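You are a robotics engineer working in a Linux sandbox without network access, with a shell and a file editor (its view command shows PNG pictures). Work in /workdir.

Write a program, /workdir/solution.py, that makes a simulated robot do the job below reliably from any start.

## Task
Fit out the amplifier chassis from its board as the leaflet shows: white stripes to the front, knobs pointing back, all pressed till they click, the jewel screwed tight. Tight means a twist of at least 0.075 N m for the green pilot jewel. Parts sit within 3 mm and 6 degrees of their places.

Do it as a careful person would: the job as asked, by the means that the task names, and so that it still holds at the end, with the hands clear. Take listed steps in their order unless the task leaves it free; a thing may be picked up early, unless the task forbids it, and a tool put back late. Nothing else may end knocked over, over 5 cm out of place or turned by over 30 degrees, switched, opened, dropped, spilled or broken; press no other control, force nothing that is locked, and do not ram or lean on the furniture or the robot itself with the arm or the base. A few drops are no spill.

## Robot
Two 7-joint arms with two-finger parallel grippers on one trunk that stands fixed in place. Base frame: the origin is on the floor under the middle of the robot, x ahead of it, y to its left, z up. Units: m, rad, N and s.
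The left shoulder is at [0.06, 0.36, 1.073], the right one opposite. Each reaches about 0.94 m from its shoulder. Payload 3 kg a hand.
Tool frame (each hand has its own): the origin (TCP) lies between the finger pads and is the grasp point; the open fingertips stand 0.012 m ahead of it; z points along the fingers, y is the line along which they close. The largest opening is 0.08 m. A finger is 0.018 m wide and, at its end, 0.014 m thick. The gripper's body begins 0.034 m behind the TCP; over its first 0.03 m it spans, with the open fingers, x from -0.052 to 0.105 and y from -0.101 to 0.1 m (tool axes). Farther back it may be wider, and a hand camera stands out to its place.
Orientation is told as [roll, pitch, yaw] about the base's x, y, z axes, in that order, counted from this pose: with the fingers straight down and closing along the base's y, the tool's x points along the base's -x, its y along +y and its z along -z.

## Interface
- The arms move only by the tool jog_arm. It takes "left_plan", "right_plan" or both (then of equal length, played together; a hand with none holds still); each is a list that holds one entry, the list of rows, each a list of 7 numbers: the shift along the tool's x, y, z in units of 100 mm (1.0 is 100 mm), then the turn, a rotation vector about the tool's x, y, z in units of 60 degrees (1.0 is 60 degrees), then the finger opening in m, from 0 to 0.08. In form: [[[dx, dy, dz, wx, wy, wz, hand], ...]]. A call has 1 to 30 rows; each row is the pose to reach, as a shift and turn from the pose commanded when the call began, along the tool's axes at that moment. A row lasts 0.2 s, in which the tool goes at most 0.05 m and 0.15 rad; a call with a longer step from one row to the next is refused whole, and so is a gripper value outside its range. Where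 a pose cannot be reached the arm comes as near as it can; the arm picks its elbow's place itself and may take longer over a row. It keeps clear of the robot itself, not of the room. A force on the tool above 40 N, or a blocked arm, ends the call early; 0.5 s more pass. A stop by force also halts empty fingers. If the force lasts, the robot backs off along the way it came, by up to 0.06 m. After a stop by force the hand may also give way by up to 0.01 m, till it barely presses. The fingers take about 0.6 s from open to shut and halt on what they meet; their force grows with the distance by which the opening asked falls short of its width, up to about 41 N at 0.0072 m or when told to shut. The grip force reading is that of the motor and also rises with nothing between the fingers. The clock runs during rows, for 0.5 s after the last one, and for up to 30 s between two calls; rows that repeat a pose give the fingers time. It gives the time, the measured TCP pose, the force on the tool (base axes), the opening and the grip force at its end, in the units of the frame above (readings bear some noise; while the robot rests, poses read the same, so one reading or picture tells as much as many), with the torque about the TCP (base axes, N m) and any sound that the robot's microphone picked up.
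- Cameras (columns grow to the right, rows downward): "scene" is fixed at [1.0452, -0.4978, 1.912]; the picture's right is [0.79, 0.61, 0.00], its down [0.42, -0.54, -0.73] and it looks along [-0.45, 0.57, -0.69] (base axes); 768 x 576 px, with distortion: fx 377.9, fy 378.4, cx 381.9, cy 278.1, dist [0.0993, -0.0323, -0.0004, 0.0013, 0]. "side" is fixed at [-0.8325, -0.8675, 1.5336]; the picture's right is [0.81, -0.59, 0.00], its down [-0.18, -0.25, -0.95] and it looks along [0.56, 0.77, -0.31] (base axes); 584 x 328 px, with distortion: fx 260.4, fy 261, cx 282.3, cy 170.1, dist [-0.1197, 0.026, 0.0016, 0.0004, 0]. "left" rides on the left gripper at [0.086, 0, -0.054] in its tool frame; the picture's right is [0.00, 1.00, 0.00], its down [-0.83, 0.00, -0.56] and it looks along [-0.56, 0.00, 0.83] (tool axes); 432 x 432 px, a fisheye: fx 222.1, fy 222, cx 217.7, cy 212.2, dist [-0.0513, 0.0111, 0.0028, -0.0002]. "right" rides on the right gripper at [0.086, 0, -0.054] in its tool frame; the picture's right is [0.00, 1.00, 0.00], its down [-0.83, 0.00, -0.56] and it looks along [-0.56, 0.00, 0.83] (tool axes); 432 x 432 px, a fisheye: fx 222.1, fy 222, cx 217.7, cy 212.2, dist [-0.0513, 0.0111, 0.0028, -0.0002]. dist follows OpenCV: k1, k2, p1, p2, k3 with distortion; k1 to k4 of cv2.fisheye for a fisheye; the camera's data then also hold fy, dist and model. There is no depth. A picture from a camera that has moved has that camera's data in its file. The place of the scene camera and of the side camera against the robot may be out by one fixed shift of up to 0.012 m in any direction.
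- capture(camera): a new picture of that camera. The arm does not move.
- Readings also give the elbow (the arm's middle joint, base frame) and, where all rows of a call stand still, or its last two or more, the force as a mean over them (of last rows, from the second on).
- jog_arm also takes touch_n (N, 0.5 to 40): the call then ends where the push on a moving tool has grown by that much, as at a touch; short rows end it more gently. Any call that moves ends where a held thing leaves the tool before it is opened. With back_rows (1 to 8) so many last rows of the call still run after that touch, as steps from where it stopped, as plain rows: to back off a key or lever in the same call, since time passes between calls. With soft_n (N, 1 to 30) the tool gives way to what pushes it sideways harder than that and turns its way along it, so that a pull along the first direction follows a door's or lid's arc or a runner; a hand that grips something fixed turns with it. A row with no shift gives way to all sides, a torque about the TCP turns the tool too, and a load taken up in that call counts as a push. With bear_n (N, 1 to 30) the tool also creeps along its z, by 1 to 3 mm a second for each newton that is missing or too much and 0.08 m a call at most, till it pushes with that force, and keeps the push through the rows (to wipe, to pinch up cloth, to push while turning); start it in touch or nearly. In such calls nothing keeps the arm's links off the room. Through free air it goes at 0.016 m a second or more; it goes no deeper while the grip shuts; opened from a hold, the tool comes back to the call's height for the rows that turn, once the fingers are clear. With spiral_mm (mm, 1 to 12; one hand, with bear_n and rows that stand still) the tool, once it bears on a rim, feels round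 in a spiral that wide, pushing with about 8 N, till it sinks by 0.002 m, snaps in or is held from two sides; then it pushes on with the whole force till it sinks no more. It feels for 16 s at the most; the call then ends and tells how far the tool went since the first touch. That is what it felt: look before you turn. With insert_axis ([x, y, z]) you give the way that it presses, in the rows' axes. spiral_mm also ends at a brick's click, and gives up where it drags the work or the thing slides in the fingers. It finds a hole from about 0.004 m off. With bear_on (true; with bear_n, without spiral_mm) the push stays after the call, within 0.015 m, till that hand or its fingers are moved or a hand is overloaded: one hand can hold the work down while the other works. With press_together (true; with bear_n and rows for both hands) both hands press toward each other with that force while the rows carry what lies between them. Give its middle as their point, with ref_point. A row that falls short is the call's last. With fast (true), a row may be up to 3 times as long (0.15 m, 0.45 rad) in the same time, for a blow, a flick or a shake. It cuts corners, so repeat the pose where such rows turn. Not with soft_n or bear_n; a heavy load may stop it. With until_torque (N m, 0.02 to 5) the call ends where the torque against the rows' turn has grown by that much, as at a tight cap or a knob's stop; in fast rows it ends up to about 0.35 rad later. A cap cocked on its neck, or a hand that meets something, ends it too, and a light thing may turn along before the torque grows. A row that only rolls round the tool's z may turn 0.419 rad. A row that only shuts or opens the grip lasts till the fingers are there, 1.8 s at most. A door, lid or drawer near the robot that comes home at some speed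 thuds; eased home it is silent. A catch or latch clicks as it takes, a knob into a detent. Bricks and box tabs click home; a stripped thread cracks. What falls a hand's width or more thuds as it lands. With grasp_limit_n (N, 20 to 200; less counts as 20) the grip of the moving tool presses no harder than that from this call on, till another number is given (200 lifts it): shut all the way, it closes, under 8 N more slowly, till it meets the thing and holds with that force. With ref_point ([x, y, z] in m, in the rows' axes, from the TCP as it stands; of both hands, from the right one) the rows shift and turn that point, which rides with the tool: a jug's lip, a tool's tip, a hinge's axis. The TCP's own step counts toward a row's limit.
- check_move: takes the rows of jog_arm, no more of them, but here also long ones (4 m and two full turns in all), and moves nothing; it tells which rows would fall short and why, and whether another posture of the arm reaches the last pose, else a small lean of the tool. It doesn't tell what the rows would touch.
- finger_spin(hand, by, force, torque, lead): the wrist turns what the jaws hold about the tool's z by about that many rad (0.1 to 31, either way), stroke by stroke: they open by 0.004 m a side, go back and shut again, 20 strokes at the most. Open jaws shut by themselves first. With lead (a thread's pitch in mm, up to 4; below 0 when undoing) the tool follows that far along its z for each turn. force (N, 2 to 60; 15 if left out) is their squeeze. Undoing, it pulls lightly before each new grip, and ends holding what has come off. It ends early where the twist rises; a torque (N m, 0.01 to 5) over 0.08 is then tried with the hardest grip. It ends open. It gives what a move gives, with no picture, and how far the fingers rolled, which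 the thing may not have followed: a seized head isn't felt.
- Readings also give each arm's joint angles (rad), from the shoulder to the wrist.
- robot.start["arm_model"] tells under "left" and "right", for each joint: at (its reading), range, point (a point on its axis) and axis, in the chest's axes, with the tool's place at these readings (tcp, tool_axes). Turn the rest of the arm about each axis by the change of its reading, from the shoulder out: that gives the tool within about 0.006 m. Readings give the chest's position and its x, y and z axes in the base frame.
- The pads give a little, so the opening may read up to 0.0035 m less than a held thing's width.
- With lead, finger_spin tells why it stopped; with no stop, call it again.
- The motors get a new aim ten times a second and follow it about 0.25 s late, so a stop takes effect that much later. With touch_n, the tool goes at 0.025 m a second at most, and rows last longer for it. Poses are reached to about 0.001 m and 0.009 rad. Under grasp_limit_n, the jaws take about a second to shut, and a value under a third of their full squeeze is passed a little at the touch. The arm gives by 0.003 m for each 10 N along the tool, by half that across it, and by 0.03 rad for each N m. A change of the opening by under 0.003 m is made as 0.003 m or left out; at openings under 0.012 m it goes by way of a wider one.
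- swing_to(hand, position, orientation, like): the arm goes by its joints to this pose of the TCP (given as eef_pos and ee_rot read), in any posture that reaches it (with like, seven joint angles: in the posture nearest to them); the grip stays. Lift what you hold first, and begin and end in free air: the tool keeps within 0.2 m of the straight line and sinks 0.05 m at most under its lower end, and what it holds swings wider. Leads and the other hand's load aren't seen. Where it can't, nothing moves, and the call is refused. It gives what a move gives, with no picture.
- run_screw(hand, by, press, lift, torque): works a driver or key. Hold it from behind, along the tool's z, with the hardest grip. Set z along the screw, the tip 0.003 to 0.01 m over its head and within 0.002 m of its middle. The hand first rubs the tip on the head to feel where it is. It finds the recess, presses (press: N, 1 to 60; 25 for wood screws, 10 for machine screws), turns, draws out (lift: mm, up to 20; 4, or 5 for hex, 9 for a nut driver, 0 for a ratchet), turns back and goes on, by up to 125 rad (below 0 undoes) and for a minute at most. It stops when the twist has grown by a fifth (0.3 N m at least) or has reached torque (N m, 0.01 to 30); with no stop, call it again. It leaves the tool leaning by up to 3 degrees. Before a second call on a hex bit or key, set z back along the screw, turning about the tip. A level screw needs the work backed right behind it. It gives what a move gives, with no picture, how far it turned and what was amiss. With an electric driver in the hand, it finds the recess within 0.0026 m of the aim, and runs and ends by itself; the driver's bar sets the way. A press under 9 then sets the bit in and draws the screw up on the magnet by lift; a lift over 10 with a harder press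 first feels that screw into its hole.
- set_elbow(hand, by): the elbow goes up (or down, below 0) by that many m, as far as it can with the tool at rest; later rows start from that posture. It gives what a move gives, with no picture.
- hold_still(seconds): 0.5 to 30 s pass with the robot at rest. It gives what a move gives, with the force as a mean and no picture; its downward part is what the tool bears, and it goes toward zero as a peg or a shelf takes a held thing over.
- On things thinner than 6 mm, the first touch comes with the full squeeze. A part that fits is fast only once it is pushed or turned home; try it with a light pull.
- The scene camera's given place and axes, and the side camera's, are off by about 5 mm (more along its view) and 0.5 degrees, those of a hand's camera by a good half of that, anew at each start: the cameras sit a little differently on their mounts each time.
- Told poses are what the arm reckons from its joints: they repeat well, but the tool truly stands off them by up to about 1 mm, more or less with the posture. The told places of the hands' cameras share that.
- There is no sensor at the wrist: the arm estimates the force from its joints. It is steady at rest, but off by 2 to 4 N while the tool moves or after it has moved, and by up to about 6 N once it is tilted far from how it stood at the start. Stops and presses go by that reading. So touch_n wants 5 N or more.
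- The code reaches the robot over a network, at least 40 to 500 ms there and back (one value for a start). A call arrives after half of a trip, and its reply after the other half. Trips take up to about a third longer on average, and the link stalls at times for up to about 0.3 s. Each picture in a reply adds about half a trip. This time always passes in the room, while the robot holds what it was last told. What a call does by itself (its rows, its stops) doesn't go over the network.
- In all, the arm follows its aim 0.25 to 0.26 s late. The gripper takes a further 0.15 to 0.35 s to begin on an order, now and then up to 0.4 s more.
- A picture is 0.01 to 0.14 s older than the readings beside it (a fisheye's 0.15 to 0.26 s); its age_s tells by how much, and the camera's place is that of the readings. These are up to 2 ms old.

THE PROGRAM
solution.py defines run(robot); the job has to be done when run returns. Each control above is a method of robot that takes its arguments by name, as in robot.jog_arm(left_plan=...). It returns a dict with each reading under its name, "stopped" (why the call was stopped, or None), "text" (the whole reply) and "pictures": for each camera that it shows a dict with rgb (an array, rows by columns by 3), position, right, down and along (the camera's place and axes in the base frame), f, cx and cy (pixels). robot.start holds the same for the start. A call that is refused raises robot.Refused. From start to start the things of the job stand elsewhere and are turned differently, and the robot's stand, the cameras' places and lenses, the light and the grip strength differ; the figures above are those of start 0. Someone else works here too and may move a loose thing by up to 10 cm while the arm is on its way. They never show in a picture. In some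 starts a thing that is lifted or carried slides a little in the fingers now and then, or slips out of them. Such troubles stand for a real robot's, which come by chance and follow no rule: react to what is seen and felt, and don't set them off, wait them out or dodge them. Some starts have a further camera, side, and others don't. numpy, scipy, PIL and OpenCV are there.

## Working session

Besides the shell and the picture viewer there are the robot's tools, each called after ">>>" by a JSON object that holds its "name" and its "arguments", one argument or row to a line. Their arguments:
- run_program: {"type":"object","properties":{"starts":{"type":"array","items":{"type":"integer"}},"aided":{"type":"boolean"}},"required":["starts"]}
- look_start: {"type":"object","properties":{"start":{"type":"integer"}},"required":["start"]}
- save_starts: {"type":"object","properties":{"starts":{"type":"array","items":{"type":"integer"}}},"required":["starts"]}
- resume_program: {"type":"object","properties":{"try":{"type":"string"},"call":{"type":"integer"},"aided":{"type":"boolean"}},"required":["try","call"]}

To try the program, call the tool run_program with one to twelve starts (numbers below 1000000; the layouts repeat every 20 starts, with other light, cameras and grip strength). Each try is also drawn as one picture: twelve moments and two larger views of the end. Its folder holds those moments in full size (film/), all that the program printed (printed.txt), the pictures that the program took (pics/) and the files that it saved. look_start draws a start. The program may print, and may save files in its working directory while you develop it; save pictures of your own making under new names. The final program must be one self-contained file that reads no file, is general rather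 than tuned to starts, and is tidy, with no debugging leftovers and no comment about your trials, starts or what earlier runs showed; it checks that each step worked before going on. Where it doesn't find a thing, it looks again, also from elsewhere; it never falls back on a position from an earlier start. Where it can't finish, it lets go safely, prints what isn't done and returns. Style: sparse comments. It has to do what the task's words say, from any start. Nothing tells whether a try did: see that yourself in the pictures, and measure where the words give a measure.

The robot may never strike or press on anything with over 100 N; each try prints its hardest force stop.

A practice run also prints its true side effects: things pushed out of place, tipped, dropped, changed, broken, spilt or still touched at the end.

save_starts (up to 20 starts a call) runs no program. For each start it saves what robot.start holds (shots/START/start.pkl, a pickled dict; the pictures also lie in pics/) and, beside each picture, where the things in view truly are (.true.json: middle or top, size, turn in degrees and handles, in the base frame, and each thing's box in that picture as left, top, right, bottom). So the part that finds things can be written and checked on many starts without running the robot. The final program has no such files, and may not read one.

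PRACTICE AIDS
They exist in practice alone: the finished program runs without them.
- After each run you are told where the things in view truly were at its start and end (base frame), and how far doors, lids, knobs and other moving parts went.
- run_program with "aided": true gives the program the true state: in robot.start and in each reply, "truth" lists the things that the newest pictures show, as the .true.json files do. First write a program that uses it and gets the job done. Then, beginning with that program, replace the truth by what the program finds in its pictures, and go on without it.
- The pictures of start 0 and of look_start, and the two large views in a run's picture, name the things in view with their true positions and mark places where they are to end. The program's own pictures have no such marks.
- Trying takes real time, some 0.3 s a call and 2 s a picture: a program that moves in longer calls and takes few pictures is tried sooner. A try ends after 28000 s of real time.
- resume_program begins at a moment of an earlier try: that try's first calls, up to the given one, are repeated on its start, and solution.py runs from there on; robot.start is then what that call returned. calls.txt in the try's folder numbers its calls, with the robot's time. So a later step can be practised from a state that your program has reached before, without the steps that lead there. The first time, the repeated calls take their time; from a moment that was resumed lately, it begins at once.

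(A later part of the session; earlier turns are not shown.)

View /tmp/a.png

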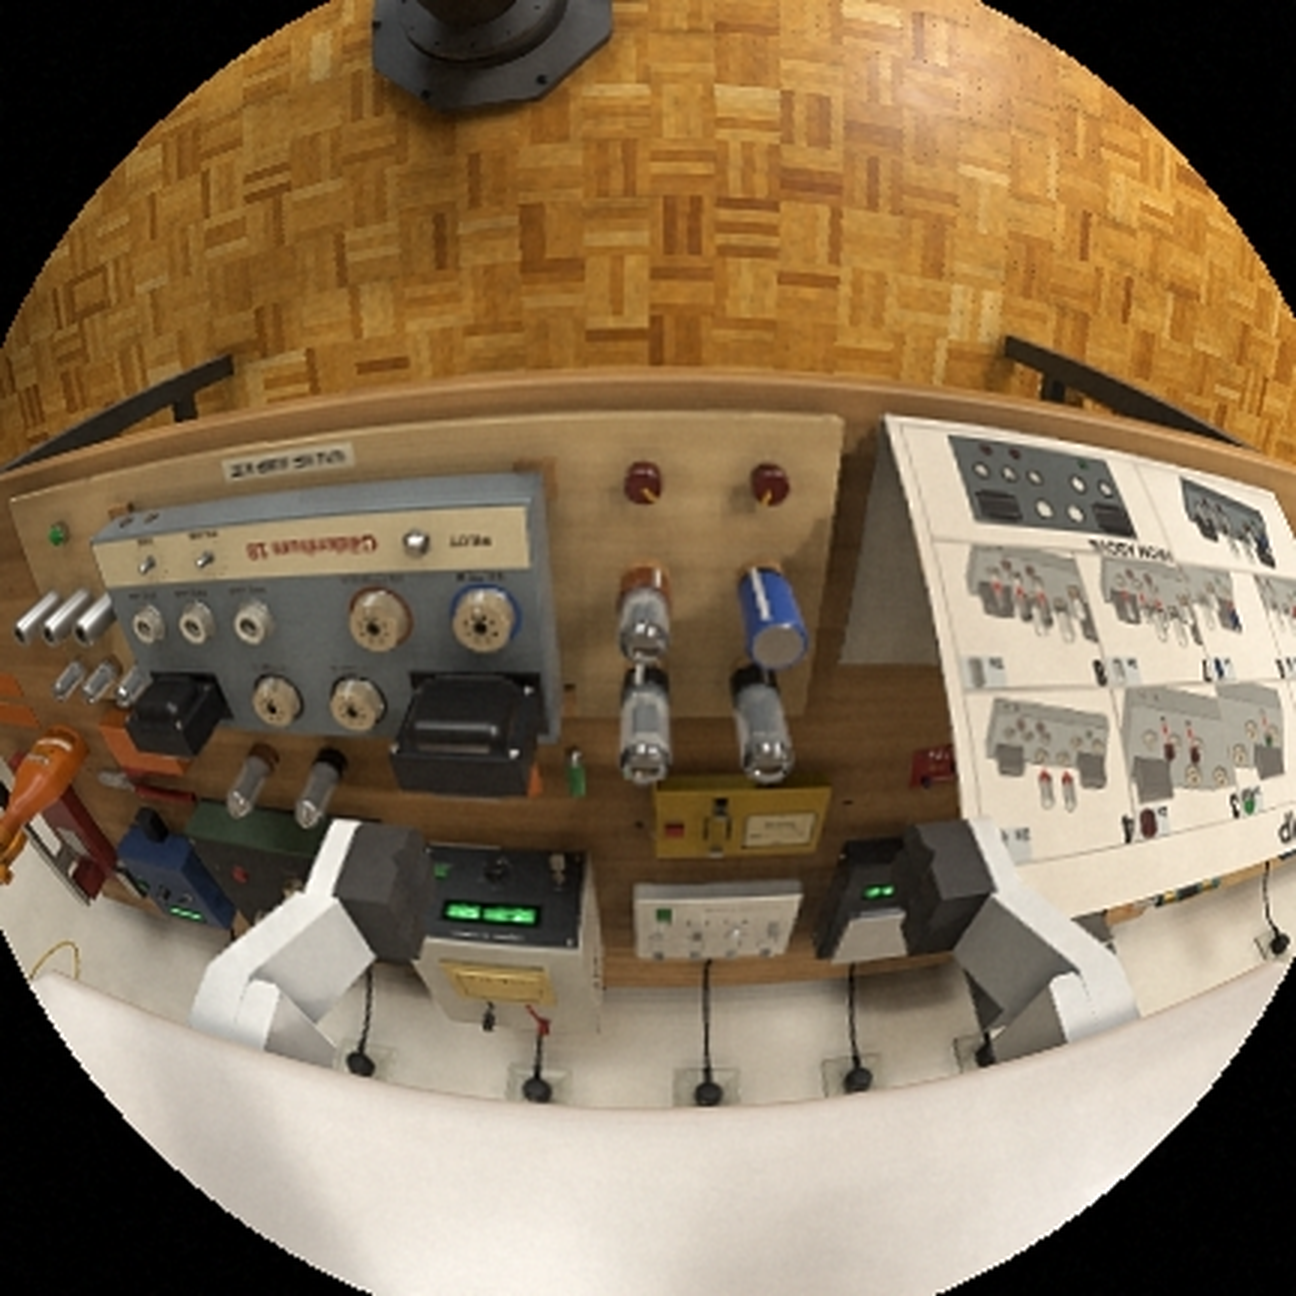

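View /tmp/b.png

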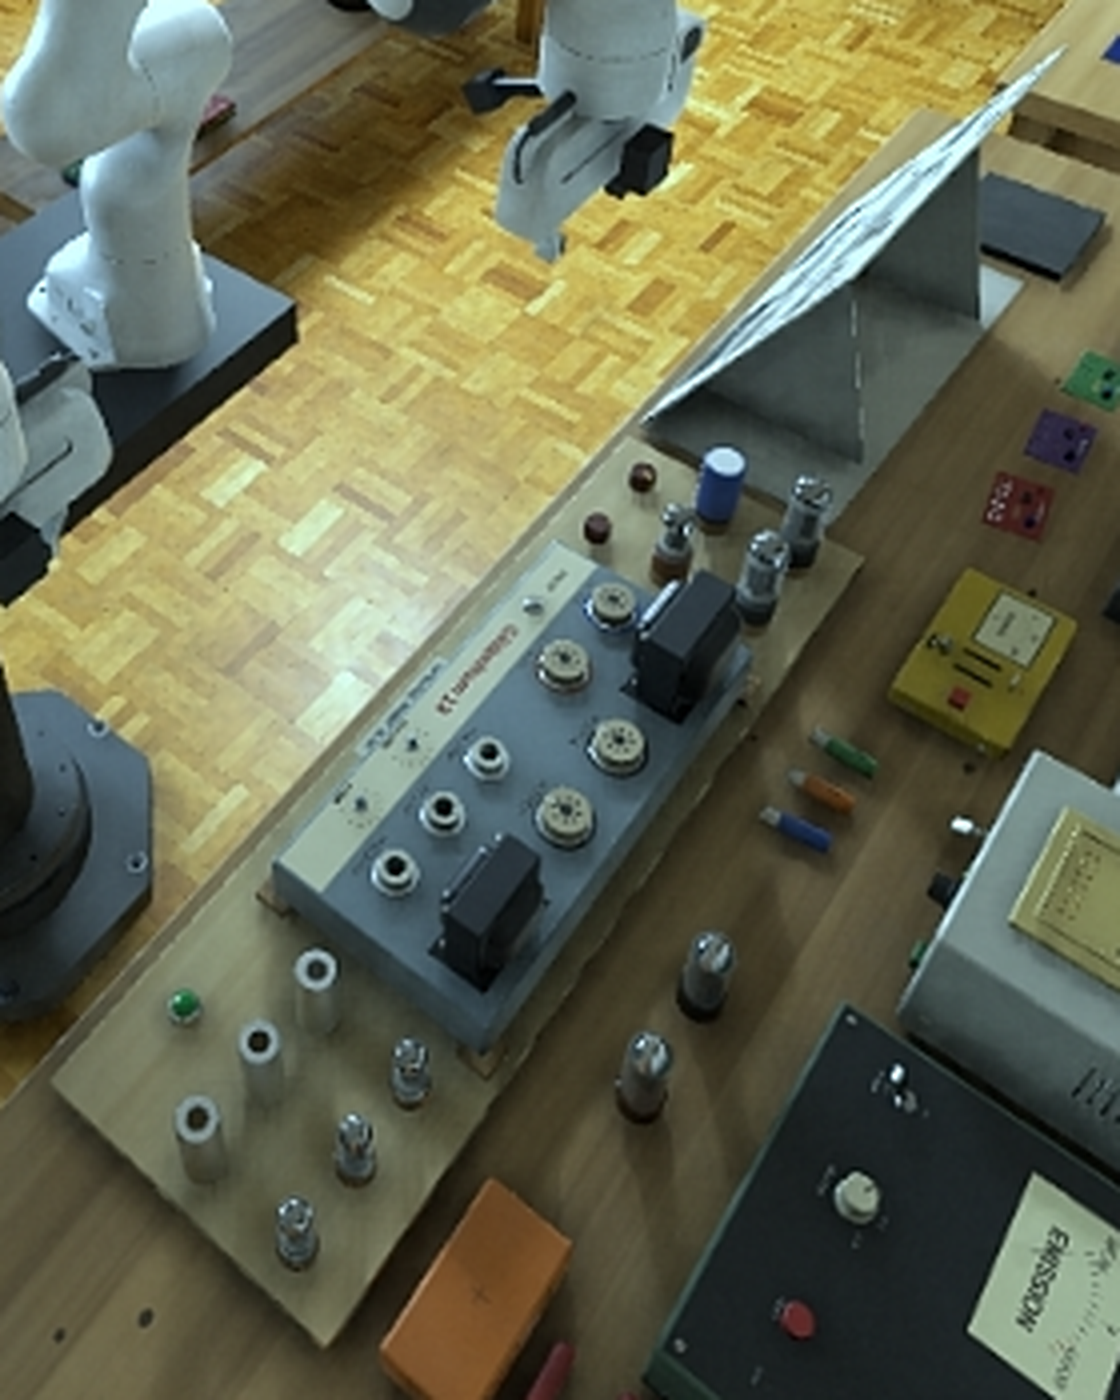

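```bash
cd /workdir; cat > tab.py <<'E'
import json,glob,pickle
for s in range(20):
    d=pickle.load(open(f'shots/{s}/start.pkl','rb'))
    best=json.load(open(f'shots/{s}/pics/000_scene.true.json'))['things']
    print('==',s,d['left_eef_pos'],d['right_eef_pos'],d['chest position'],list(d['pictures']), d['left_ee_rot'],d['right_ee_rot'])
    print('  '+' | '.join(f"{t['name'].split()[-2][:5]}{t['name'].split()[-1][:3]} {t.get('centre')} {t.get('yaw')}" if 'size' in t else str(t) for t in best))
E
python3 tab.py
```

```text
== 0 [0.6273, 0.2972, 1.2194] [0.5326, -0.208, 1.2021] [-0.0001, 0.0, 1.0729] ['scene', 'right', 'left', 'side'] [0.0, 0.0, 0.0] [0.0, -0.002, 0.0]
  filtecan [0.75, 0.365, 0.934] -65.0 | rectival [0.75, 0.29, 0.937] -120.0 | powerval [0.825, 0.29, 0.947] -75.0 | powerval [0.825, 0.365, 0.947] -110.0 | preamval [0.825, -0.172, 0.924] -90.0 | preamval [0.825, -0.227, 0.924] -90.0 | preamval [0.825, -0.282, 0.924] -90.0 | valveshi [0.75, -0.172, 0.926] -90.0 | valveshi [0.75, -0.227, 0.926] -90.0 | valveshi [0.75, -0.282, 0.926] -90.0 | pointkno [0.68, 0.29, 0.904] -50.0 | pointkno [0.68, 0.365, 0.904] -115.0 | pilotjew [0.68, -0.225, 0.903] -90.0 | amplicha [0.763, 0.05, 0.954] -90.0 | kitboa [0.755, 0.05, 0.894] -90.0 | amplilea [0.737, 0.646, 1.013] -91.0
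== 1 [0.5472, 0.2923, 1.2495] [0.6213, -0.2208, 1.2117] [0.0001, 0.0, 1.073] ['scene', 'right', 'left', 'side'] [-0.002, -0.002, 0.0] [0.0, 0.0, 0.0]
  filtecan [0.75, 0.365, 0.934] -65.0 | rectival [0.75, 0.29, 0.937] -120.0 | powerval [0.825, 0.29, 0.947] -75.0 | powerval [0.825, 0.365, 0.947] -110.0 | preamval [0.825, -0.172, 0.924] -90.0 | preamval [0.825, -0.227, 0.924] -90.0 | preamval [0.825, -0.282, 0.924] -90.0 | valveshi [0.75, -0.172, 0.926] -90.0 | valveshi [0.75, -0.227, 0.926] -90.0 | valveshi [0.75, -0.282, 0.926] -90.0 | pointkno [0.68, 0.29, 0.904] -50.0 | pointkno [0.68, 0.365, 0.904] -115.0 | pilotjew [0.68, -0.225, 0.903] -90.0 | {'name': 'flux cleaner spray trigger', 'centre': [0.955, -0.39, 1.06], 'handles': [[0.955, -0.383, 1.055]], 'moves': 'turns', 'axis': [-1.0, 0.0, 0.0], 'pivot': [0.955, -0.394, 1.083], 'now': -0.0, 'shut_open': [0.0, 20.0], 'box': [688, 280, 693, 289]} | amplicha [0.763, 0.05, 0.954] -90.0 | pedalenc [0.925, -0.24, 0.895] 180.0
== 2 [0.4926, 0.2671, 1.2149] [0.4923, -0.2608, 1.2004] [-0.0, -0.0, 1.073] ['scene', 'right', 'left', 'side'] [0.0, 0.0, 0.0] [-0.002, 0.0, 0.0]
  filtecan [0.75, 0.365, 0.934] -65.0 | rectival [0.75, 0.29, 0.937] -120.0 | powerval [0.825, 0.29, 0.947] -75.0 | powerval [0.825, 0.365, 0.947] -110.0 | preamval [0.825, -0.172, 0.924] -90.0 | preamval [0.825, -0.227, 0.924] -90.0 | preamval [0.825, -0.282, 0.924] -90.0 | valveshi [0.75, -0.172, 0.926] -90.0 | valveshi [0.75, -0.227, 0.926] -90.0 | valveshi [0.75, -0.282, 0.926] -90.0 | pointkno [0.68, 0.29, 0.904] -50.0 | pointkno [0.68, 0.365, 0.904] -115.0 | pilotjew [0.68, -0.225, 0.903] -90.0
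== 3 [0.542, 0.2276, 1.2321] [0.5972, -0.2647, 1.2188] [-0.0, -0.0001, 1.0728] ['scene', 'right', 'left', 'side'] [0.0, 0.0, 0.0] [-0.002, 0.0, -0.004]
  filtecan [0.75, 0.365, 0.934] -65.0 | rectival [0.75, 0.29, 0.937] -120.0 | powerval [0.825, 0.29, 0.947] -75.0 | powerval [0.825, 0.365, 0.947] -110.0 | preamval [0.825, -0.172, 0.924] -90.0 | preamval [0.825, -0.227, 0.924] -90.0 | preamval [0.825, -0.282, 0.924] -90.0 | valveshi [0.75, -0.172, 0.926] -90.0 | valveshi [0.75, -0.227, 0.926] -90.0 | valveshi [0.75, -0.282, 0.926] -90.0 | pointkno [0.68, 0.29, 0.904] -50.0 | pointkno [0.68, 0.365, 0.904] -115.0 | pilotjew [0.68, -0.225, 0.903] -90.0 | {'name': 'flux cleaner spray trigger', 'centre': [0.955, -0.389, 1.06], 'handles': [[0.955, -0.382, 1.055]], 'moves': 'turns', 'axis': [-1.0, 0.0, 0.0], 'pivot': [0.955, -0.394, 1.083], 'now': -0.0, 'shut_open': [0.0, 20.0]} | amplicha [0.763, 0.05, 0.954] -90.0 | kitboa [0.755, 0.05, 0.894] -90.0
== 4 [0.6323, 0.2214, 1.244] [0.4759, -0.2385, 1.2058] [-0.0, -0.0001, 1.073] ['scene', 'right', 'left', 'side'] [0.0, 0.0, 0.0] [0.0, 0.0, -0.001]
  filtecan [0.75, 0.365, 0.934] -65.0 | rectival [0.75, 0.29, 0.937] -120.0 | powerval [0.825, 0.29, 0.947] -75.0 | powerval [0.825, 0.365, 0.947] -110.0 | preamval [0.825, -0.172, 0.924] -90.0 | preamval [0.825, -0.227, 0.924] -90.0 | preamval [0.825, -0.282, 0.924] -90.0 | valveshi [0.75, -0.172, 0.926] -90.0 | valveshi [0.75, -0.227, 0.926] -90.0 | valveshi [0.75, -0.282, 0.926] -90.0 | pointkno [0.68, 0.29, 0.904] -50.0 | pointkno [0.68, 0.365, 0.904] -115.0 | pilotjew [0.68, -0.225, 0.903] -90.0 | amplicha [0.763, 0.05, 0.954] -90.0 | kitboa [0.755, 0.05, 0.894] -90.0
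== 5 [0.5123, 0.172, 1.2629] [0.6261, -0.2752, 1.2615] [0.0, 0.0, 1.0729] ['scene', 'right', 'left', 'side'] [0.0, 0.0, 0.0] [0.0, 0.0, 0.0]
  filtecan [0.75, 0.365, 0.934] -65.0 | rectival [0.75, 0.29, 0.937] -120.0 | powerval [0.825, 0.29, 0.947] -75.0 | powerval [0.825, 0.365, 0.947] -110.0 | preamval [0.825, -0.172, 0.924] -90.0 | preamval [0.825, -0.227, 0.924] -90.0 | preamval [0.825, -0.282, 0.924] -90.0 | valveshi [0.75, -0.172, 0.926] -90.0 | valveshi [0.75, -0.227, 0.926] -90.0 | valveshi [0.75, -0.282, 0.926] -90.0 | pointkno [0.68, 0.29, 0.904] -50.0 | pointkno [0.68, 0.365, 0.904] -115.0 | pilotjew [0.68, -0.225, 0.903] -90.0 | {'name': 'flux cleaner spray trigger', 'centre': [0.955, -0.389, 1.06], 'handles': [[0.955, -0.383, 1.055]], 'moves': 'turns', 'axis': [-1.0, 0.0, 0.0], 'pivot': [0.955, -0.394, 1.083], 'now': -0.0, 'shut_open': [0.0, 20.0]} | amplicha [0.763, 0.05, 0.954] -90.0
== 6 [0.5651, 0.1937, 1.1891] [0.6361, -0.2767, 1.2677] [0.0, 0.0, 1.0731] ['scene', 'right', 'left', 'side'] [0.0, 0.0, -0.002] [-0.005, 0.0, 0.003]
  filtecan [0.75, 0.365, 0.934] -65.0 | rectival [0.75, 0.29, 0.937] -120.0 | powerval [0.825, 0.29, 0.947] -75.0 | powerval [0.825, 0.365, 0.947] -110.0 | preamval [0.825, -0.172, 0.924] -90.0 | preamval [0.825, -0.227, 0.924] -90.0 | preamval [0.825, -0.282, 0.924] -90.0 | valveshi [0.75, -0.172, 0.926] -90.0 | valveshi [0.75, -0.227, 0.926] -90.0 | valveshi [0.75, -0.282, 0.926] -90.0 | pointkno [0.68, 0.29, 0.904] -50.0 | pointkno [0.68, 0.365, 0.904] -115.0 | pilotjew [0.68, -0.225, 0.903] -90.0 | amplicha [0.763, 0.05, 0.954] -90.0 | kitboa [0.755, 0.05, 0.894] -90.0 | {'name': 'flux cleaner spray trigger', 'centre': [0.955, -0.39, 1.06], 'handles': [[0.955, -0.383, 1.055]], 'moves': 'turns', 'axis': [-1.0, 0.0, 0.0], 'pivot':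 [0.955, -0.394, 1.083], 'now': -0.0, 'shut_open': [0.0, 20.0], 'box': [750, 313, 760, 329]}
== 7 [0.512, 0.2439, 1.2084] [0.6112, -0.2483, 1.2709] [-0.0, -0.0, 1.0729] ['scene', 'right', 'left', 'side'] [0.0, 0.002, -0.002] [-0.002, 0.0, 0.0]
  filtecan [0.75, 0.365, 0.934] -65.0 | rectival [0.75, 0.29, 0.937] -120.0 | powerval [0.825, 0.29, 0.947] -75.0 | powerval [0.825, 0.365, 0.947] -110.0 | preamval [0.825, -0.172, 0.924] -90.0 | preamval [0.825, -0.227, 0.924] -90.0 | preamval [0.825, -0.282, 0.924] -90.0 | valveshi [0.75, -0.172, 0.926] -90.0 | valveshi [0.75, -0.227, 0.926] -90.0 | valveshi [0.75, -0.282, 0.926] -90.0 | pointkno [0.68, 0.29, 0.904] -50.0 | pointkno [0.68, 0.365, 0.904] -115.0 | pilotjew [0.68, -0.225, 0.903] -90.0 | amplicha [0.763, 0.05, 0.954] -90.0 | {'name': 'flux cleaner spray trigger', 'centre': [0.955, -0.39, 1.06], 'handles': [[0.955, -0.383, 1.055]], 'moves': 'turns', 'axis': [-1.0, 0.0, 0.0], 'pivot': [0.955, -0.394, 1.083], 'now': -0.0, 'shut_open': [0.0, 20.0], 'box': [694, 306, 702, 317]} | kitboa [0.755, 0.05, 0.894] -90.0
== 8 [0.5632, 0.1906, 1.1771] [0.5861, -0.2726, 1.1827] [-0.0001, 0.0, 1.073] ['scene', 'right', 'left', 'side'] [0.0, 0.0, 0.0] [0.0, 0.001, 0.0]
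  filtecan [0.75, 0.365, 0.934] -65.0 | rectival [0.75, 0.29, 0.937] -120.0 | powerval [0.825, 0.29, 0.947] -75.0 | powerval [0.825, 0.365, 0.947] -110.0 | preamval [0.825, -0.172, 0.924] -90.0 | preamval [0.825, -0.227, 0.924] -90.0 | preamval [0.825, -0.282, 0.924] -90.0 | valveshi [0.75, -0.172, 0.926] -90.0 | valveshi [0.75, -0.227, 0.926] -90.0 | valveshi [0.75, -0.282, 0.926] -90.0 | pointkno [0.68, 0.29, 0.904] -50.0 | pointkno [0.68, 0.365, 0.904] -115.0 | pilotjew [0.68, -0.225, 0.903] -90.0 | amplicha [0.763, 0.05, 0.954] -90.0 | kitboa [0.755, 0.05, 0.894] -90.0 | {'name': 'flux cleaner spray trigger', 'centre': [0.955, -0.389, 1.06], 'handles': [[0.955, -0.382, 1.055]], 'moves': 'turns', 'axis': [-1.0, 0.0, 0.0], 'pivot': [0.955, -0.394, 1.083], 'now': -0.0, 'shut_open': [0.0, 20.0], 'box': [645, 508, 650, 521]}
== 9 [0.5144, 0.2538, 1.1904] [0.614, -0.2322, 1.2299] [-0.0, 0.0, 1.073] ['scene', 'right', 'left', 'side'] [0.0, 0.0, -0.002] [0.0, 0.0, 0.0]
  filtecan [0.75, 0.365, 0.934] -65.0 | rectival [0.75, 0.29, 0.937] -120.0 | powerval [0.825, 0.29, 0.947] -75.0 | powerval [0.825, 0.365, 0.947] -110.0 | preamval [0.825, -0.172, 0.924] -90.0 | preamval [0.825, -0.227, 0.924] -90.0 | preamval [0.825, -0.282, 0.924] -90.0 | valveshi [0.75, -0.172, 0.926] -90.0 | valveshi [0.75, -0.227, 0.926] -90.0 | valveshi [0.75, -0.282, 0.926] -90.0 | pointkno [0.68, 0.29, 0.904] -50.0 | pointkno [0.68, 0.365, 0.904] -115.0 | pilotjew [0.68, -0.225, 0.903] -90.0 | {'name': 'flux cleaner spray trigger', 'centre': [0.955, -0.39, 1.06], 'handles': [[0.955, -0.383, 1.055]], 'moves': 'turns', 'axis': [-1.0, 0.0, 0.0], 'pivot': [0.955, -0.394, 1.083], 'now': -0.0, 'shut_open': [0.0, 20.0]} | amplicha [0.763, 0.05, 0.954] -90.0 | kitboa [0.755, 0.05, 0.894] -90.0
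== 10 [0.6267, 0.2483, 1.2237] [0.537, -0.2449, 1.2649] [0.0002, 0.0001, 1.0728] ['scene', 'right', 'left', 'side'] [0.0, 0.0, -0.002] [0.0, 0.0, -0.002]
  filtecan [0.75, 0.365, 0.934] -65.0 | rectival [0.75, 0.29, 0.937] -120.0 | powerval [0.825, 0.29, 0.947] -75.0 | powerval [0.825, 0.365, 0.947] -110.0 | preamval [0.825, -0.172, 0.924] -90.0 | preamval [0.825, -0.227, 0.924] -90.0 | preamval [0.825, -0.282, 0.924] -90.0 | valveshi [0.75, -0.172, 0.926] -90.0 | valveshi [0.75, -0.227, 0.926] -90.0 | valveshi [0.75, -0.282, 0.926] -90.0 | pointkno [0.68, 0.29, 0.904] -50.0 | pointkno [0.68, 0.365, 0.904] -115.0 | pilotjew [0.68, -0.225, 0.903] -90.0 | amplicha [0.763, 0.05, 0.954] -90.0 | kitboa [0.755, 0.05, 0.894] -90.0
== 11 [0.5817, 0.2353, 1.2261] [0.6413, -0.2167, 1.244] [0.0001, 0.0001, 1.0731] ['scene', 'right', 'left', 'side'] [-0.002, 0.0, -0.002] [0.0, 0.0, 0.001]
  filtecan [0.75, 0.365, 0.934] -65.0 | rectival [0.75, 0.29, 0.937] -120.0 | powerval [0.825, 0.29, 0.947] -75.0 | powerval [0.825, 0.365, 0.947] -110.0 | preamval [0.825, -0.172, 0.924] -90.0 | preamval [0.825, -0.227, 0.924] -90.0 | preamval [0.825, -0.282, 0.924] -90.0 | valveshi [0.75, -0.172, 0.926] -90.0 | valveshi [0.75, -0.227, 0.926] -90.0 | valveshi [0.75, -0.282, 0.926] -90.0 | pointkno [0.68, 0.29, 0.904] -50.0 | pointkno [0.68, 0.365, 0.904] -115.0 | pilotjew [0.68, -0.225, 0.903] -90.0 | amplicha [0.763, 0.05, 0.954] -90.0 | {'name': 'flux cleaner spray trigger', 'centre': [0.955, -0.39, 1.06], 'handles': [[0.955, -0.383, 1.055]], 'moves': 'turns', 'axis': [-1.0, 0.0, 0.0], 'pivot': [0.955, -0.394, 1.083], 'now': -0.0, 'shut_open': [0.0, 20.0], 'box': [708, 377, 716, 387]} | kitboa [0.755, 0.05, 0.894] -90.0
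== 12 [0.5809, 0.256, 1.1898] [0.576, -0.198, 1.2148] [0.0, 0.0, 1.073] ['scene', 'right', 'left', 'side'] [-0.001, 0.0, -0.002] [0.0, 0.0, 0.0]
  filtecan [0.75, 0.365, 0.934] -65.0 | rectival [0.75, 0.29, 0.937] -120.0 | powerval [0.825, 0.29, 0.947] -75.0 | powerval [0.825, 0.365, 0.947] -110.0 | preamval [0.825, -0.172, 0.924] -90.0 | preamval [0.825, -0.227, 0.924] -90.0 | preamval [0.825, -0.282, 0.924] -90.0 | valveshi [0.75, -0.172, 0.926] -90.0 | valveshi [0.75, -0.227, 0.926] -90.0 | valveshi [0.75, -0.282, 0.926] -90.0 | pointkno [0.68, 0.29, 0.904] -50.0 | pointkno [0.68, 0.365, 0.904] -115.0 | pilotjew [0.68, -0.225, 0.903] -90.0 | amplicha [0.763, 0.05, 0.954] -90.0 | kitboa [0.755, 0.05, 0.894] -90.0
== 13 [0.6082, 0.2024, 1.2541] [0.6104, -0.3094, 1.225] [0.0002, 0.0, 1.073] ['scene', 'right', 'left', 'side'] [0.0, 0.0, -0.002] [-0.002, 0.0, -0.002]
  filtecan [0.75, 0.365, 0.934] -65.0 | rectival [0.75, 0.29, 0.937] -120.0 | powerval [0.825, 0.29, 0.947] -75.0 | powerval [0.825, 0.365, 0.947] -110.0 | preamval [0.825, -0.172, 0.924] -90.0 | preamval [0.825, -0.227, 0.924] -90.0 | preamval [0.825, -0.282, 0.924] -90.0 | valveshi [0.75, -0.172, 0.926] -90.0 | valveshi [0.75, -0.227, 0.926] -90.0 | valveshi [0.75, -0.282, 0.926] -90.0 | pointkno [0.68, 0.29, 0.904] -50.0 | pointkno [0.68, 0.365, 0.904] -115.0 | pilotjew [0.68, -0.225, 0.903] -90.0 | {'name': 'flux cleaner spray trigger', 'centre': [0.955, -0.39, 1.06], 'handles': [[0.955, -0.383, 1.055]], 'moves': 'turns', 'axis': [-1.0, 0.0, 0.0], 'pivot': [0.955, -0.394, 1.083], 'now': -0.0, 'shut_open': [0.0, 20.0]} | amplicha [0.763, 0.05, 0.954] -90.0 | kitboa [0.755, 0.05, 0.894] -90.0
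== 14 [0.5018, 0.2242, 1.1919] [0.5946, -0.2585, 1.1992] [0.0, -0.0001, 1.073] ['scene', 'right', 'left', 'side'] [0.0, -0.001, 0.002] [0.0, 0.0, 0.0]
  filtecan [0.75, 0.365, 0.934] -65.0 | rectival [0.75, 0.29, 0.937] -120.0 | powerval [0.825, 0.29, 0.947] -75.0 | powerval [0.825, 0.365, 0.947] -110.0 | preamval [0.825, -0.172, 0.924] -90.0 | preamval [0.825, -0.227, 0.924] -90.0 | preamval [0.825, -0.282, 0.924] -90.0 | valveshi [0.75, -0.172, 0.926] -90.0 | valveshi [0.75, -0.227, 0.926] -90.0 | valveshi [0.75, -0.282, 0.926] -90.0 | pointkno [0.68, 0.29, 0.904] -50.0 | pointkno [0.68, 0.365, 0.904] -115.0 | pilotjew [0.68, -0.225, 0.903] -90.0 | {'name': 'flux cleaner spray trigger', 'centre': [0.955, -0.39, 1.06], 'handles': [[0.955, -0.383, 1.055]], 'moves': 'turns', 'axis': [-1.0, 0.0, 0.0], 'pivot': [0.955, -0.394, 1.083], 'now': -0.0, 'shut_open': [0.0, 20.0], 'box': [444, 504, 459, 531]} | amplicha [0.763, 0.05, 0.954] -90.0 | kitboa [0.755, 0.05, 0.894] -90.0
== 15 [0.52, 0.1834, 1.266] [0.4949, -0.1599, 1.1752] [0.0, 0.0, 1.0729] ['scene', 'right', 'left', 'side'] [0.0, 0.0, -0.002] [0.0, 0.0, -0.002]
  filtecan [0.75, 0.365, 0.934] -65.0 | rectival [0.75, 0.29, 0.937] -120.0 | powerval [0.825, 0.29, 0.947] -75.0 | powerval [0.825, 0.365, 0.947] -110.0 | preamval [0.825, -0.172, 0.924] -90.0 | preamval [0.825, -0.227, 0.924] -90.0 | preamval [0.825, -0.282, 0.924] -90.0 | valveshi [0.75, -0.172, 0.926] -90.0 | valveshi [0.75, -0.227, 0.926] -90.0 | valveshi [0.75, -0.282, 0.926] -90.0 | pointkno [0.68, 0.29, 0.904] -50.0 | pointkno [0.68, 0.365, 0.904] -115.0 | pilotjew [0.68, -0.225, 0.903] -90.0 | amplicha [0.763, 0.05, 0.954] -90.0 | kitboa [0.755, 0.05, 0.894] -90.0
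== 16 [0.5279, 0.2073, 1.1819] [0.5141, -0.2397, 1.198] [0.0001, -0.0001, 1.0729] ['scene', 'right', 'left', 'side'] [0.002, 0.002, -0.001] [0.0, 0.0, -0.002]
  filtecan [0.75, 0.365, 0.934] -65.0 | rectival [0.75, 0.29, 0.937] -120.0 | powerval [0.825, 0.29, 0.947] -75.0 | powerval [0.825, 0.365, 0.947] -110.0 | preamval [0.825, -0.172, 0.924] -90.0 | preamval [0.825, -0.227, 0.924] -90.0 | preamval [0.825, -0.282, 0.924] -90.0 | valveshi [0.75, -0.172, 0.926] -90.0 | valveshi [0.75, -0.227, 0.926] -90.0 | valveshi [0.75, -0.282, 0.926] -90.0 | pointkno [0.68, 0.29, 0.904] -50.0 | pointkno [0.68, 0.365, 0.904] -115.0 | pilotjew [0.68, -0.225, 0.903] -90.0 | amplicha [0.763, 0.05, 0.954] -90.0 | kitboa [0.755, 0.05, 0.894] -90.0
== 17 [0.5641, 0.1941, 1.1885] [0.5779, -0.3077, 1.1716] [-0.0001, -0.0001, 1.073] ['scene', 'right', 'left', 'side'] [0.0, 0.0, 0.0] [0.0, 0.0, -0.002]
  filtecan [0.75, 0.365, 0.934] -65.0 | rectival [0.75, 0.29, 0.937] -120.0 | powerval [0.825, 0.29, 0.947] -75.0 | powerval [0.825, 0.365, 0.947] -110.0 | preamval [0.825, -0.172, 0.924] -90.0 | preamval [0.825, -0.227, 0.924] -90.0 | preamval [0.825, -0.282, 0.924] -90.0 | valveshi [0.75, -0.172, 0.926] -90.0 | valveshi [0.75, -0.227, 0.926] -90.0 | valveshi [0.75, -0.282, 0.926] -90.0 | pointkno [0.68, 0.29, 0.904] -50.0 | pointkno [0.68, 0.365, 0.904] -115.0 | pilotjew [0.68, -0.225, 0.903] -90.0 | amplicha [0.763, 0.05, 0.954] -90.0 | kitboa [0.755, 0.05, 0.894] -90.0 | {'name': 'flux cleaner spray trigger', 'centre': [0.955, -0.389, 1.06], 'handles': [[0.955, -0.383, 1.055]], 'moves': 'turns', 'axis': [-1.0, 0.0, 0.0], 'pivot': [0.955, -0.394, 1.083], 'now': -0.0, 'shut_open': [0.0, 20.0], 'box': [614, 527, 619, 541]}
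== 18 [0.4882, 0.1695, 1.2559] [0.5409, -0.2559, 1.1713] [-0.0, 0.0001, 1.0729] ['scene', 'right', 'left', 'side'] [0.0, 0.0, -0.002] [-0.002, 0.002, 0.0]
  filtecan [0.75, 0.365, 0.934] -65.0 | rectival [0.75, 0.29, 0.937] -120.0 | powerval [0.825, 0.29, 0.947] -75.0 | powerval [0.825, 0.365, 0.947] -110.0 | preamval [0.825, -0.172, 0.924] -90.0 | preamval [0.825, -0.227, 0.924] -90.0 | preamval [0.825, -0.282, 0.924] -90.0 | valveshi [0.75, -0.172, 0.926] -90.0 | valveshi [0.75, -0.227, 0.926] -90.0 | valveshi [0.75, -0.282, 0.926] -90.0 | pointkno [0.68, 0.29, 0.904] -50.0 | pointkno [0.68, 0.365, 0.904] -115.0 | pilotjew [0.68, -0.225, 0.903] -90.0 | amplicha [0.763, 0.05, 0.954] -90.0 | {'name': 'flux cleaner spray trigger', 'centre': [0.955, -0.39, 1.06], 'handles': [[0.955, -0.383, 1.055]], 'moves': 'turns', 'axis': [-1.0, 0.0, 0.0], 'pivot': [0.955, -0.394, 1.083], 'now': -0.0, 'shut_open': [0.0, 20.0], 'box': [464, 483, 479, 515]}
== 19 [0.4889, 0.2027, 1.164] [0.4851, -0.2094, 1.1815] [-0.0, -0.0001, 1.0731] ['scene', 'right', 'left', 'side'] [0.0, 0.0, 0.0] [0.0, 0.0, -0.002]
  filtecan [0.75, 0.365, 0.934] -65.0 | rectival [0.75, 0.29, 0.937] -120.0 | powerval [0.825, 0.29, 0.947] -75.0 | powerval [0.825, 0.365, 0.947] -110.0 | preamval [0.825, -0.172, 0.924] -90.0 | preamval [0.825, -0.227, 0.924] -90.0 | preamval [0.825, -0.282, 0.924] -90.0 | valveshi [0.75, -0.172, 0.926] -90.0 | valveshi [0.75, -0.227, 0.926] -90.0 | valveshi [0.75, -0.282, 0.926] -90.0 | pointkno [0.68, 0.29, 0.904] -50.0 | pointkno [0.68, 0.365, 0.904] -115.0 | pilotjew [0.68, -0.225, 0.903] -90.0 | amplicha [0.763, 0.05, 0.954] -90.0 | kitboa [0.755, 0.05, 0.894] -90.0
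```

```bash
mkdir -p /workdir/dev; cd /workdir; cat > dev/base.py <<'E'
import pickle
import numpy as np
from scipy.spatial.transform import Rotation as Rot

DOWN = np.diag([-1.0, 1.0, -1.0])

def rpy(r=0, p=0, y=0):
    return Rot.from_euler('xyz', [r, p, y]).as_matrix() @ DOWN

class Arm:
    def __init__(s, robot, side):
        s.robot, s.side = robot, side
        s.last = robot.start
        s.p, s.R = s.pose()
        s.w = float(s.last[side + '_width'])
    def pose(s):
        return np.array(s.last[s.side + '_eef_pos']), rpy(*s.last[s.side + '_ee_rot'])
    def rows(s, p, R, w, step=0.04, turn=0.13, hold=0):
        d = s.R.T @ (np.asarray(p) - s.p)
        v = Rot.from_matrix(s.R.T @ R).as_rotvec()
        n = max(1, int(np.ceil(max(np.linalg.norm(d) / step, np.linalg.norm(v) / turn))))
        return d, v, n
    def go(s, p=None, R=None, w=None, step=0.04, turn=0.13, hold=1, **kw):
        p = s.p if p is None else np.asarray(p, float)
        R = s.R if R is None else R
        if w is not None: s.w = w
        while True:
            d, v, n = s.rows(p, R, w, step, turn)
            m = min(n, 30 - hold)
            rows = [[*(d * i / n * 10), *(v * i / n / (np.pi / 3)), s.w] for i in range(1, m + 1)]
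            rows += [rows[-1]] * hold
            rows = [[float(x) for x in r] for r in rows]
            s.last = s.robot.jog_arm(**{s.side + '_plan': [rows]}, **kw)
            if s.last['stopped']:
                s.p, s.R = s.pose()
                return s.last
            s.p = s.p + s.R @ (d * m / n)
            s.R = s.R @ Rot.from_rotvec(v * m / n).as_matrix()
            if m == n:
                return s.last
    def snap(s, name):
        r = s.robot.capture(camera=s.side)
        pickle.dump(r, open(name + '.pkl', 'wb'))
        return r

CAM = np.array([0.086, 0, -0.054])
E
cat dev/base.py > solution.py; cat >> solution.py <<'E'

def run(robot):
    L = Arm(robot, 'left')
    R = rpy(0, -np.radians(20), 0)
    n = np.array([-0.81, 0, 0.59]); up = np.array([0.59, 0, 0.81]); c = np.array([0.737, 0.646, 1.013])
    r = L.go([0.55, 0.45, 1.25], R)
    print(r['text'], list(r.get('pictures', {})), list(r))
    k = 0
    r = L.go(c + n * 0.26 - R @ CAM, R); L.snap('leaf_all')
    for u in (0.11, 0.02, -0.07):
        for y in ((-0.15, -0.05, 0.05, 0.15) if u != 0.02 else (0.15, 0.05, -0.05, -0.15)):
            r = L.go(c + n * 0.135 + up * u + [0, y, 0] - R @ CAM, R)
            print(L.p, r['left_eef_pos'], r['left_ee_rot'], r['stopped'])
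            L.snap(f'leaf{k}'); k += 1
    r = L.go(c + n * 0.26 - R @ CAM, R)
E
```

```text
(no output)
```

>>> {"name": "run_program", "arguments": {
  "starts": [0],
  "aided": true
}}

```text
start 0: the program ran to its end; ended at 38 s after 28 calls; force stops 2, the hardest at 42 N; side effects: none; picture: runs/002_start0/film.png
truly, at the start (base frame, m): blue filter can middle [0.75, 0.365, 0.934], turned -65.0 degrees; brown-based rectifier valve middle [0.75, 0.29, 0.937], turned -120.0 degrees; tall power valve middle [0.825, 0.29, 0.947], turned -75.0 degrees; tall power valve middle [0.825, 0.365, 0.947], turned -110.0 degrees; small preamp valve middle [0.825, -0.172, 0.924], turned -90.0 degrees; small preamp valve middle [0.825, -0.227, 0.924], turned -90.0 degrees; small preamp valve middle [0.825, -0.282, 0.924], turned -90.0 degrees; valve shield middle [0.75, -0.172, 0.926], turned -90.0 degrees; valve shield middle [0.75, -0.227, 0.926], turned -90.0 degrees; valve shield middle [0.75, -0.282, 0.926], turned -90.0 degrees; oxblood pointer knob middle [0.68, 0.29, 0.904], turned -50.0 degrees; oxblood pointer knob middle [0.68, 0.365, 0.904], turned -115.0 degrees; green pilot jewel middle [0.68, -0.225, 0.903], turned -90.0 degrees; amplifier chassis middle [0.763, 0.05, 0.954], turned -90.0 degrees; amplifier kit board middle [0.755, 0.05, 0.894], turned -90.0 degrees; amplifier leaflet middle [0.737, 0.646, 1.013], turned -91.0 degrees
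truly, at the end (base frame, m): blue filter can middle [0.75, 0.365, 0.934], turned -65.0 degrees; brown-based rectifier valve middle [0.75, 0.29, 0.937], turned -120.0 degrees; tall power valve middle [0.825, 0.29, 0.947], turned -75.0 degrees; tall power valve middle [0.825, 0.365, 0.947], turned -110.0 degrees; small preamp valve middle [0.825, -0.172, 0.924], turned -90.0 degrees; small preamp valve middle [0.825, -0.227, 0.924], turned -90.0 degrees; small preamp valve middle [0.825, -0.282, 0.924], turned -90.0 degrees; valve shield middle [0.75, -0.172, 0.926], turned -90.0 degrees; valve shield middle [0.75, -0.227, 0.926], turned -90.0 degrees; valve shield middle [0.75, -0.282, 0.926], turned -90.0 degrees; oxblood pointer knob middle [0.68, 0.29, 0.904], turned -50.0 degrees; oxblood pointer knob middle [0.68, 0.365, 0.904], turned -115.0 degrees; green pilot jewel middle [0.68, -0.225, 0.903], turned -90.0 degrees; amplifier leaflet middle [0.738, 0.636, 1.013], turned -91.0 degrees; delay circuit board middle [0.945, 0.66, 0.886], turned -85.0 degrees; soldered boost circuit board middle [0.945, 0.56, 0.886], turned -80.0 degrees
 2.0
left_eef_pos: [0.5498, 0.4502, 1.2496]
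left_ee_rot: [0.0, -0.347, -0.002]
left_wrist_force: [0.4, -0.6, -0.6]
left_torque: [0.19, 0.15, 0.17]
left_width: 0.08
left_grip_force: 0.1
left_joint angles: [-0.01, -0.403, -0.159, 2.133, -0.005, 1.066, -0.168]
left_elbow: [0.011, 0.3728, 1.396]
right_eef_pos: [0.5328, -0.2075, 1.2023]
right_ee_rot: [0.0, -0.002, 0.0]
right_wrist_force: [0.3, 0.7, 0.7]
right_torque: [-0.03, 0.0, 0.07]
right_width: 0.08
right_grip_force: 0.0
right_joint angles: [0.187, -0.209, 0.113, 1.963, 0.024, 1.384, 0.293]
right_elbow: [0.0729, -0.348, 1.399]
left joints allow a turn about the tool's z of: [4.189, -2.443]
chest position: [-0.0002, 0.0001, 1.0729]
chest axes: [[1.0, 0.0002, 0.0], [-0.0002, 1.0, 0.0], [0.0, 0.0, 1.0]] [] ['stopped', 'text', 'time', 'left_eef_pos', 'left_ee_rot', 'left_wrist_force', 'left_torque', 'left_width', 'left_grip_force', 'left_joint angles', 'left_elbow', 'right_eef_pos', 'right_ee_rot', 'right_wrist_force', 'right_torque', 'right_width', 'right_grip_force', 'right_joint angles', 'right_elbow', "left joints allow a turn about the tool's z of", 'chest position', 'chest axes', 'truth', 'pictures']
[0.79183265 0.496      1.16042033] [0.792, 0.4957, 1.1603] [0.0, -0.345, -0.002] None
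[0.79183265 0.596      1.16042033] [0.7914, 0.5963, 1.1596] [0.0, -0.345, 0.0] None
[0.79183265 0.696      1.16042033] [0.7912, 0.6963, 1.1596] [0.0, -0.345, 0.0] None
[0.79183265 0.796      1.16042033] [0.79, 0.7303, 1.159] [0.0, -0.345, 0.0] None
[0.7686 0.7284 1.1525] [0.7686, 0.7284, 1.1525] [-0.023, -0.387, 0.014] stopped in row 3 (left hand): the force on the tool passed its limit at 42 N (the readings are from after the stop); the commanded pose is now the measured one
[0.7579 0.717  1.1307] [0.7579, 0.717, 1.1307] [-0.014, -0.38, 0.01] stopped in row 3 (left hand): the force on the tool passed its limit at 40 N (the readings are from after the stop); the commanded pose is now the measured one
[0.73873265 0.596      1.08752033] [0.739, 0.5985, 1.0887] [-0.002, -0.349, -0.002] None
[0.73873265 0.496      1.08752033] [0.7392, 0.4972, 1.0886] [-0.002, -0.351, -0.002] None
[0.68563265 0.496      1.01462033] [0.6858, 0.4967, 1.0157] [0.0, -0.351, -0.002] None
[0.68563265 0.596      1.01462033] [0.6857, 0.5973, 1.0156] [-0.002, -0.349, -0.002] None
[0.68563265 0.696      1.01462033] [0.6855, 0.6977, 1.016] [-0.002, -0.349, -0.002] None
[0.68563265 0.796      1.01462033] [0.6852, 0.7971, 1.016] [-0.002, -0.349, -0.002] None
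```

```bash
cd /workdir; ls runs/002_start0 runs/002_start0/*/ ; cat runs/002_start0/calls.txt | cut -c1-150 | head -8; cat > dev/mont.py <<'E'
import sys,pickle,numpy as np
from PIL import Image
def load(f):
    if f.endswith('.pkl'):
        r=pickle.load(open(f,'rb')); return Image.fromarray(list(r['pictures'].values())[0]['rgb'])
    return Image.open(f).convert('RGB')
def mont(ims,cols,out='/tmp/m.png'):
    w=max(i.size[0] for i in ims);h=max(i.size[1] for i in ims)
    rows=(len(ims)+cols-1)//cols
    M=Image.new('RGB',(w*cols,h*rows))
    for k,i in enumerate(ims): M.paste(i,((k%cols)*w,(k//cols)*h))
    M.save(out)
if __name__=='__main__':
    # scale cols rot crop files
    sc=float(sys.argv[1]);cols=int(sys.argv[2]);rot=int(sys.argv[3]);crop=eval(sys.argv[4])
    ims=[]
    for f in sys.argv[5:]:
        i=load(f)
        if crop: i=i.crop(crop)
        i=i.resize((int(i.size[0]*sc),int(i.size[1]*sc)),Image.BICUBIC)
        if rot: i=i.rotate(rot)
        ims.append(i)
    mont(ims,cols)
E
python3 dev/mont.py 3 1 180 None runs/002_start0/leaf_all.pkl
```

```text
runs/002_start0:
calls.txt
film
film.png
leaf0.pkl
leaf1.pkl
leaf10.pkl
leaf11.pkl
leaf2.pkl
leaf3.pkl
leaf4.pkl
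leaf5.pkl
leaf6.pkl
leaf7.pkl
leaf8.pkl
leaf9.pkl
leaf_all.pkl
pics
printed.txt
solution.py

runs/002_start0/film/:
00_0s.png
01_7s.png
02_7s.png
03_13s.png
04_19s.png
05_19s.png
06_25s.png
07_25s.png
08_31s.png
09_38s.png
10_38s.png
11_38s.png

runs/002_start0/pics/:
000_left.json
000_left.png
000_right.json
000_right.png
000_scene.json
000_scene.png
000_side.json
000_side.png
003_left.json
003_left.png
006_left.json
006_left.png
008_left.json
008_left.png
010_left.json
010_left.png
013_left.json
013_left.png
015_left.json
015_left.png
018_left.json
018_left.png
020_left.json
020_left.png
023_left.json
023_left.png
025_left.json
025_left.png
027_left.json
027_left.png
030_left.json
030_left.png
032_left.json
032_left.png
1 2.0 s jog_arm
2 4.4 s jog_arm
3 4.8 s capture
4 7.5 s jog_arm
5 8.0 s capture
6 9.9 s jog_arm
7 10.4 s capture
8 12.3 s jog_arm
```

View /tmp/m.png

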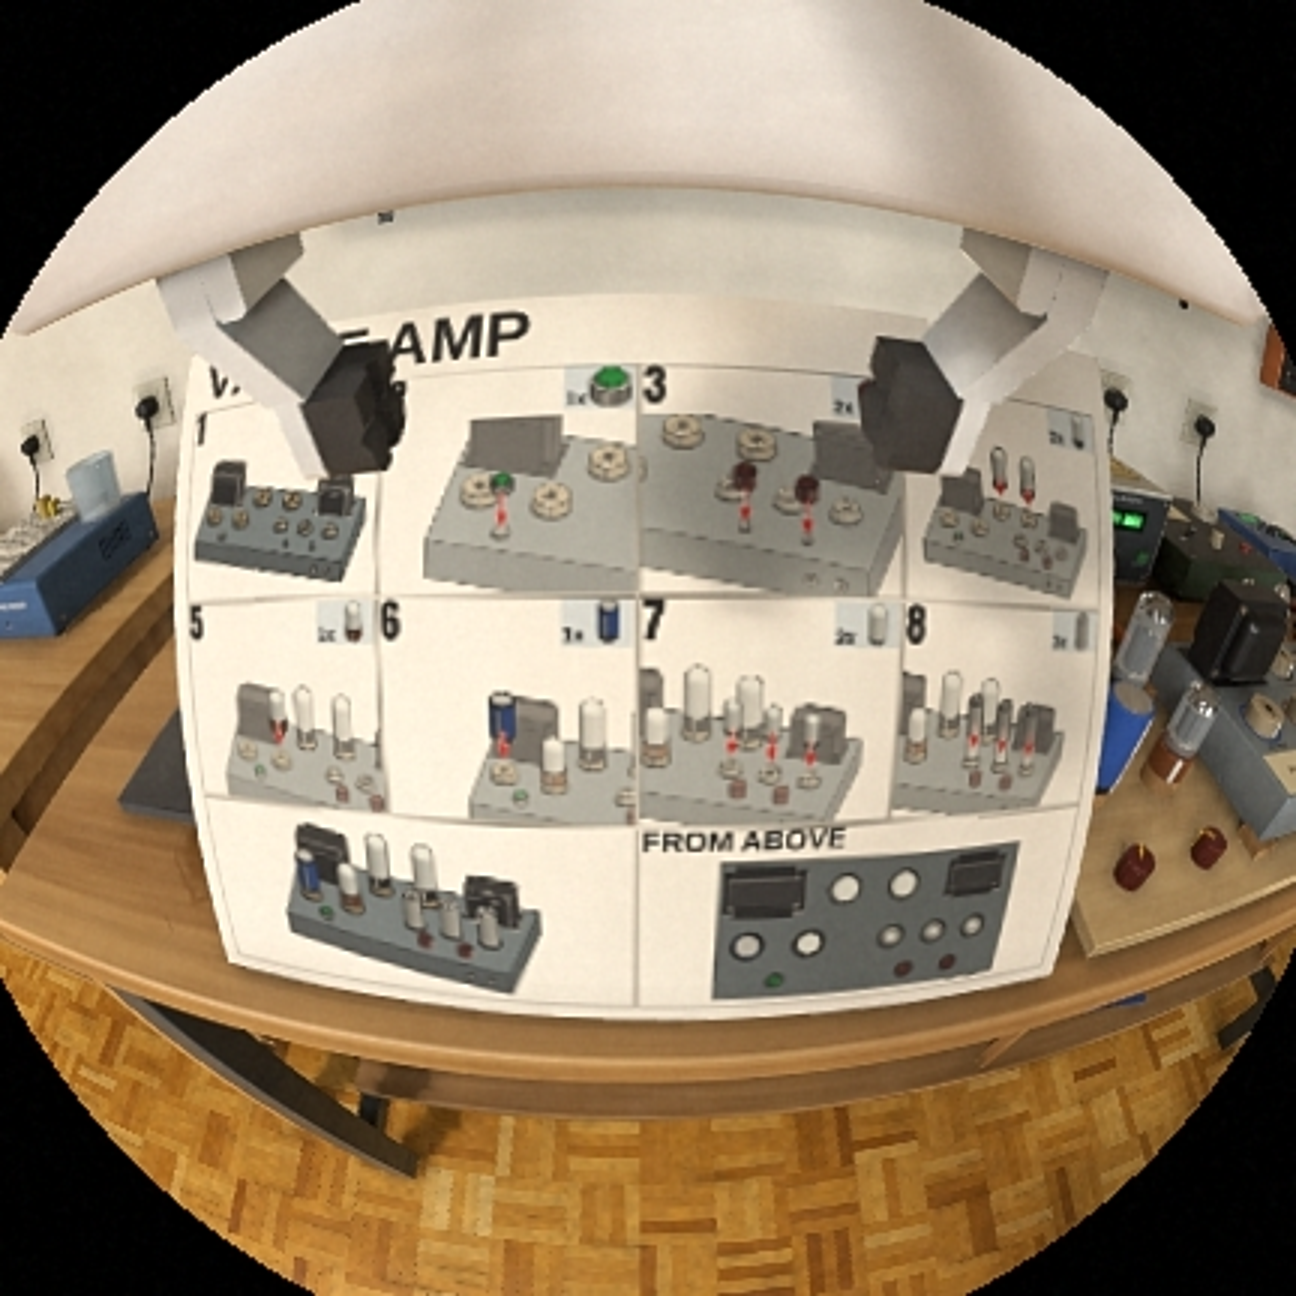

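```bash
cd /workdir; R=runs/002_start0; python3 dev/mont.py 1.6 2 180 None $R/leaf6.pkl $R/leaf7.pkl $R/leaf8.pkl $R/leaf10.pkl
```

```text
(no output)
```

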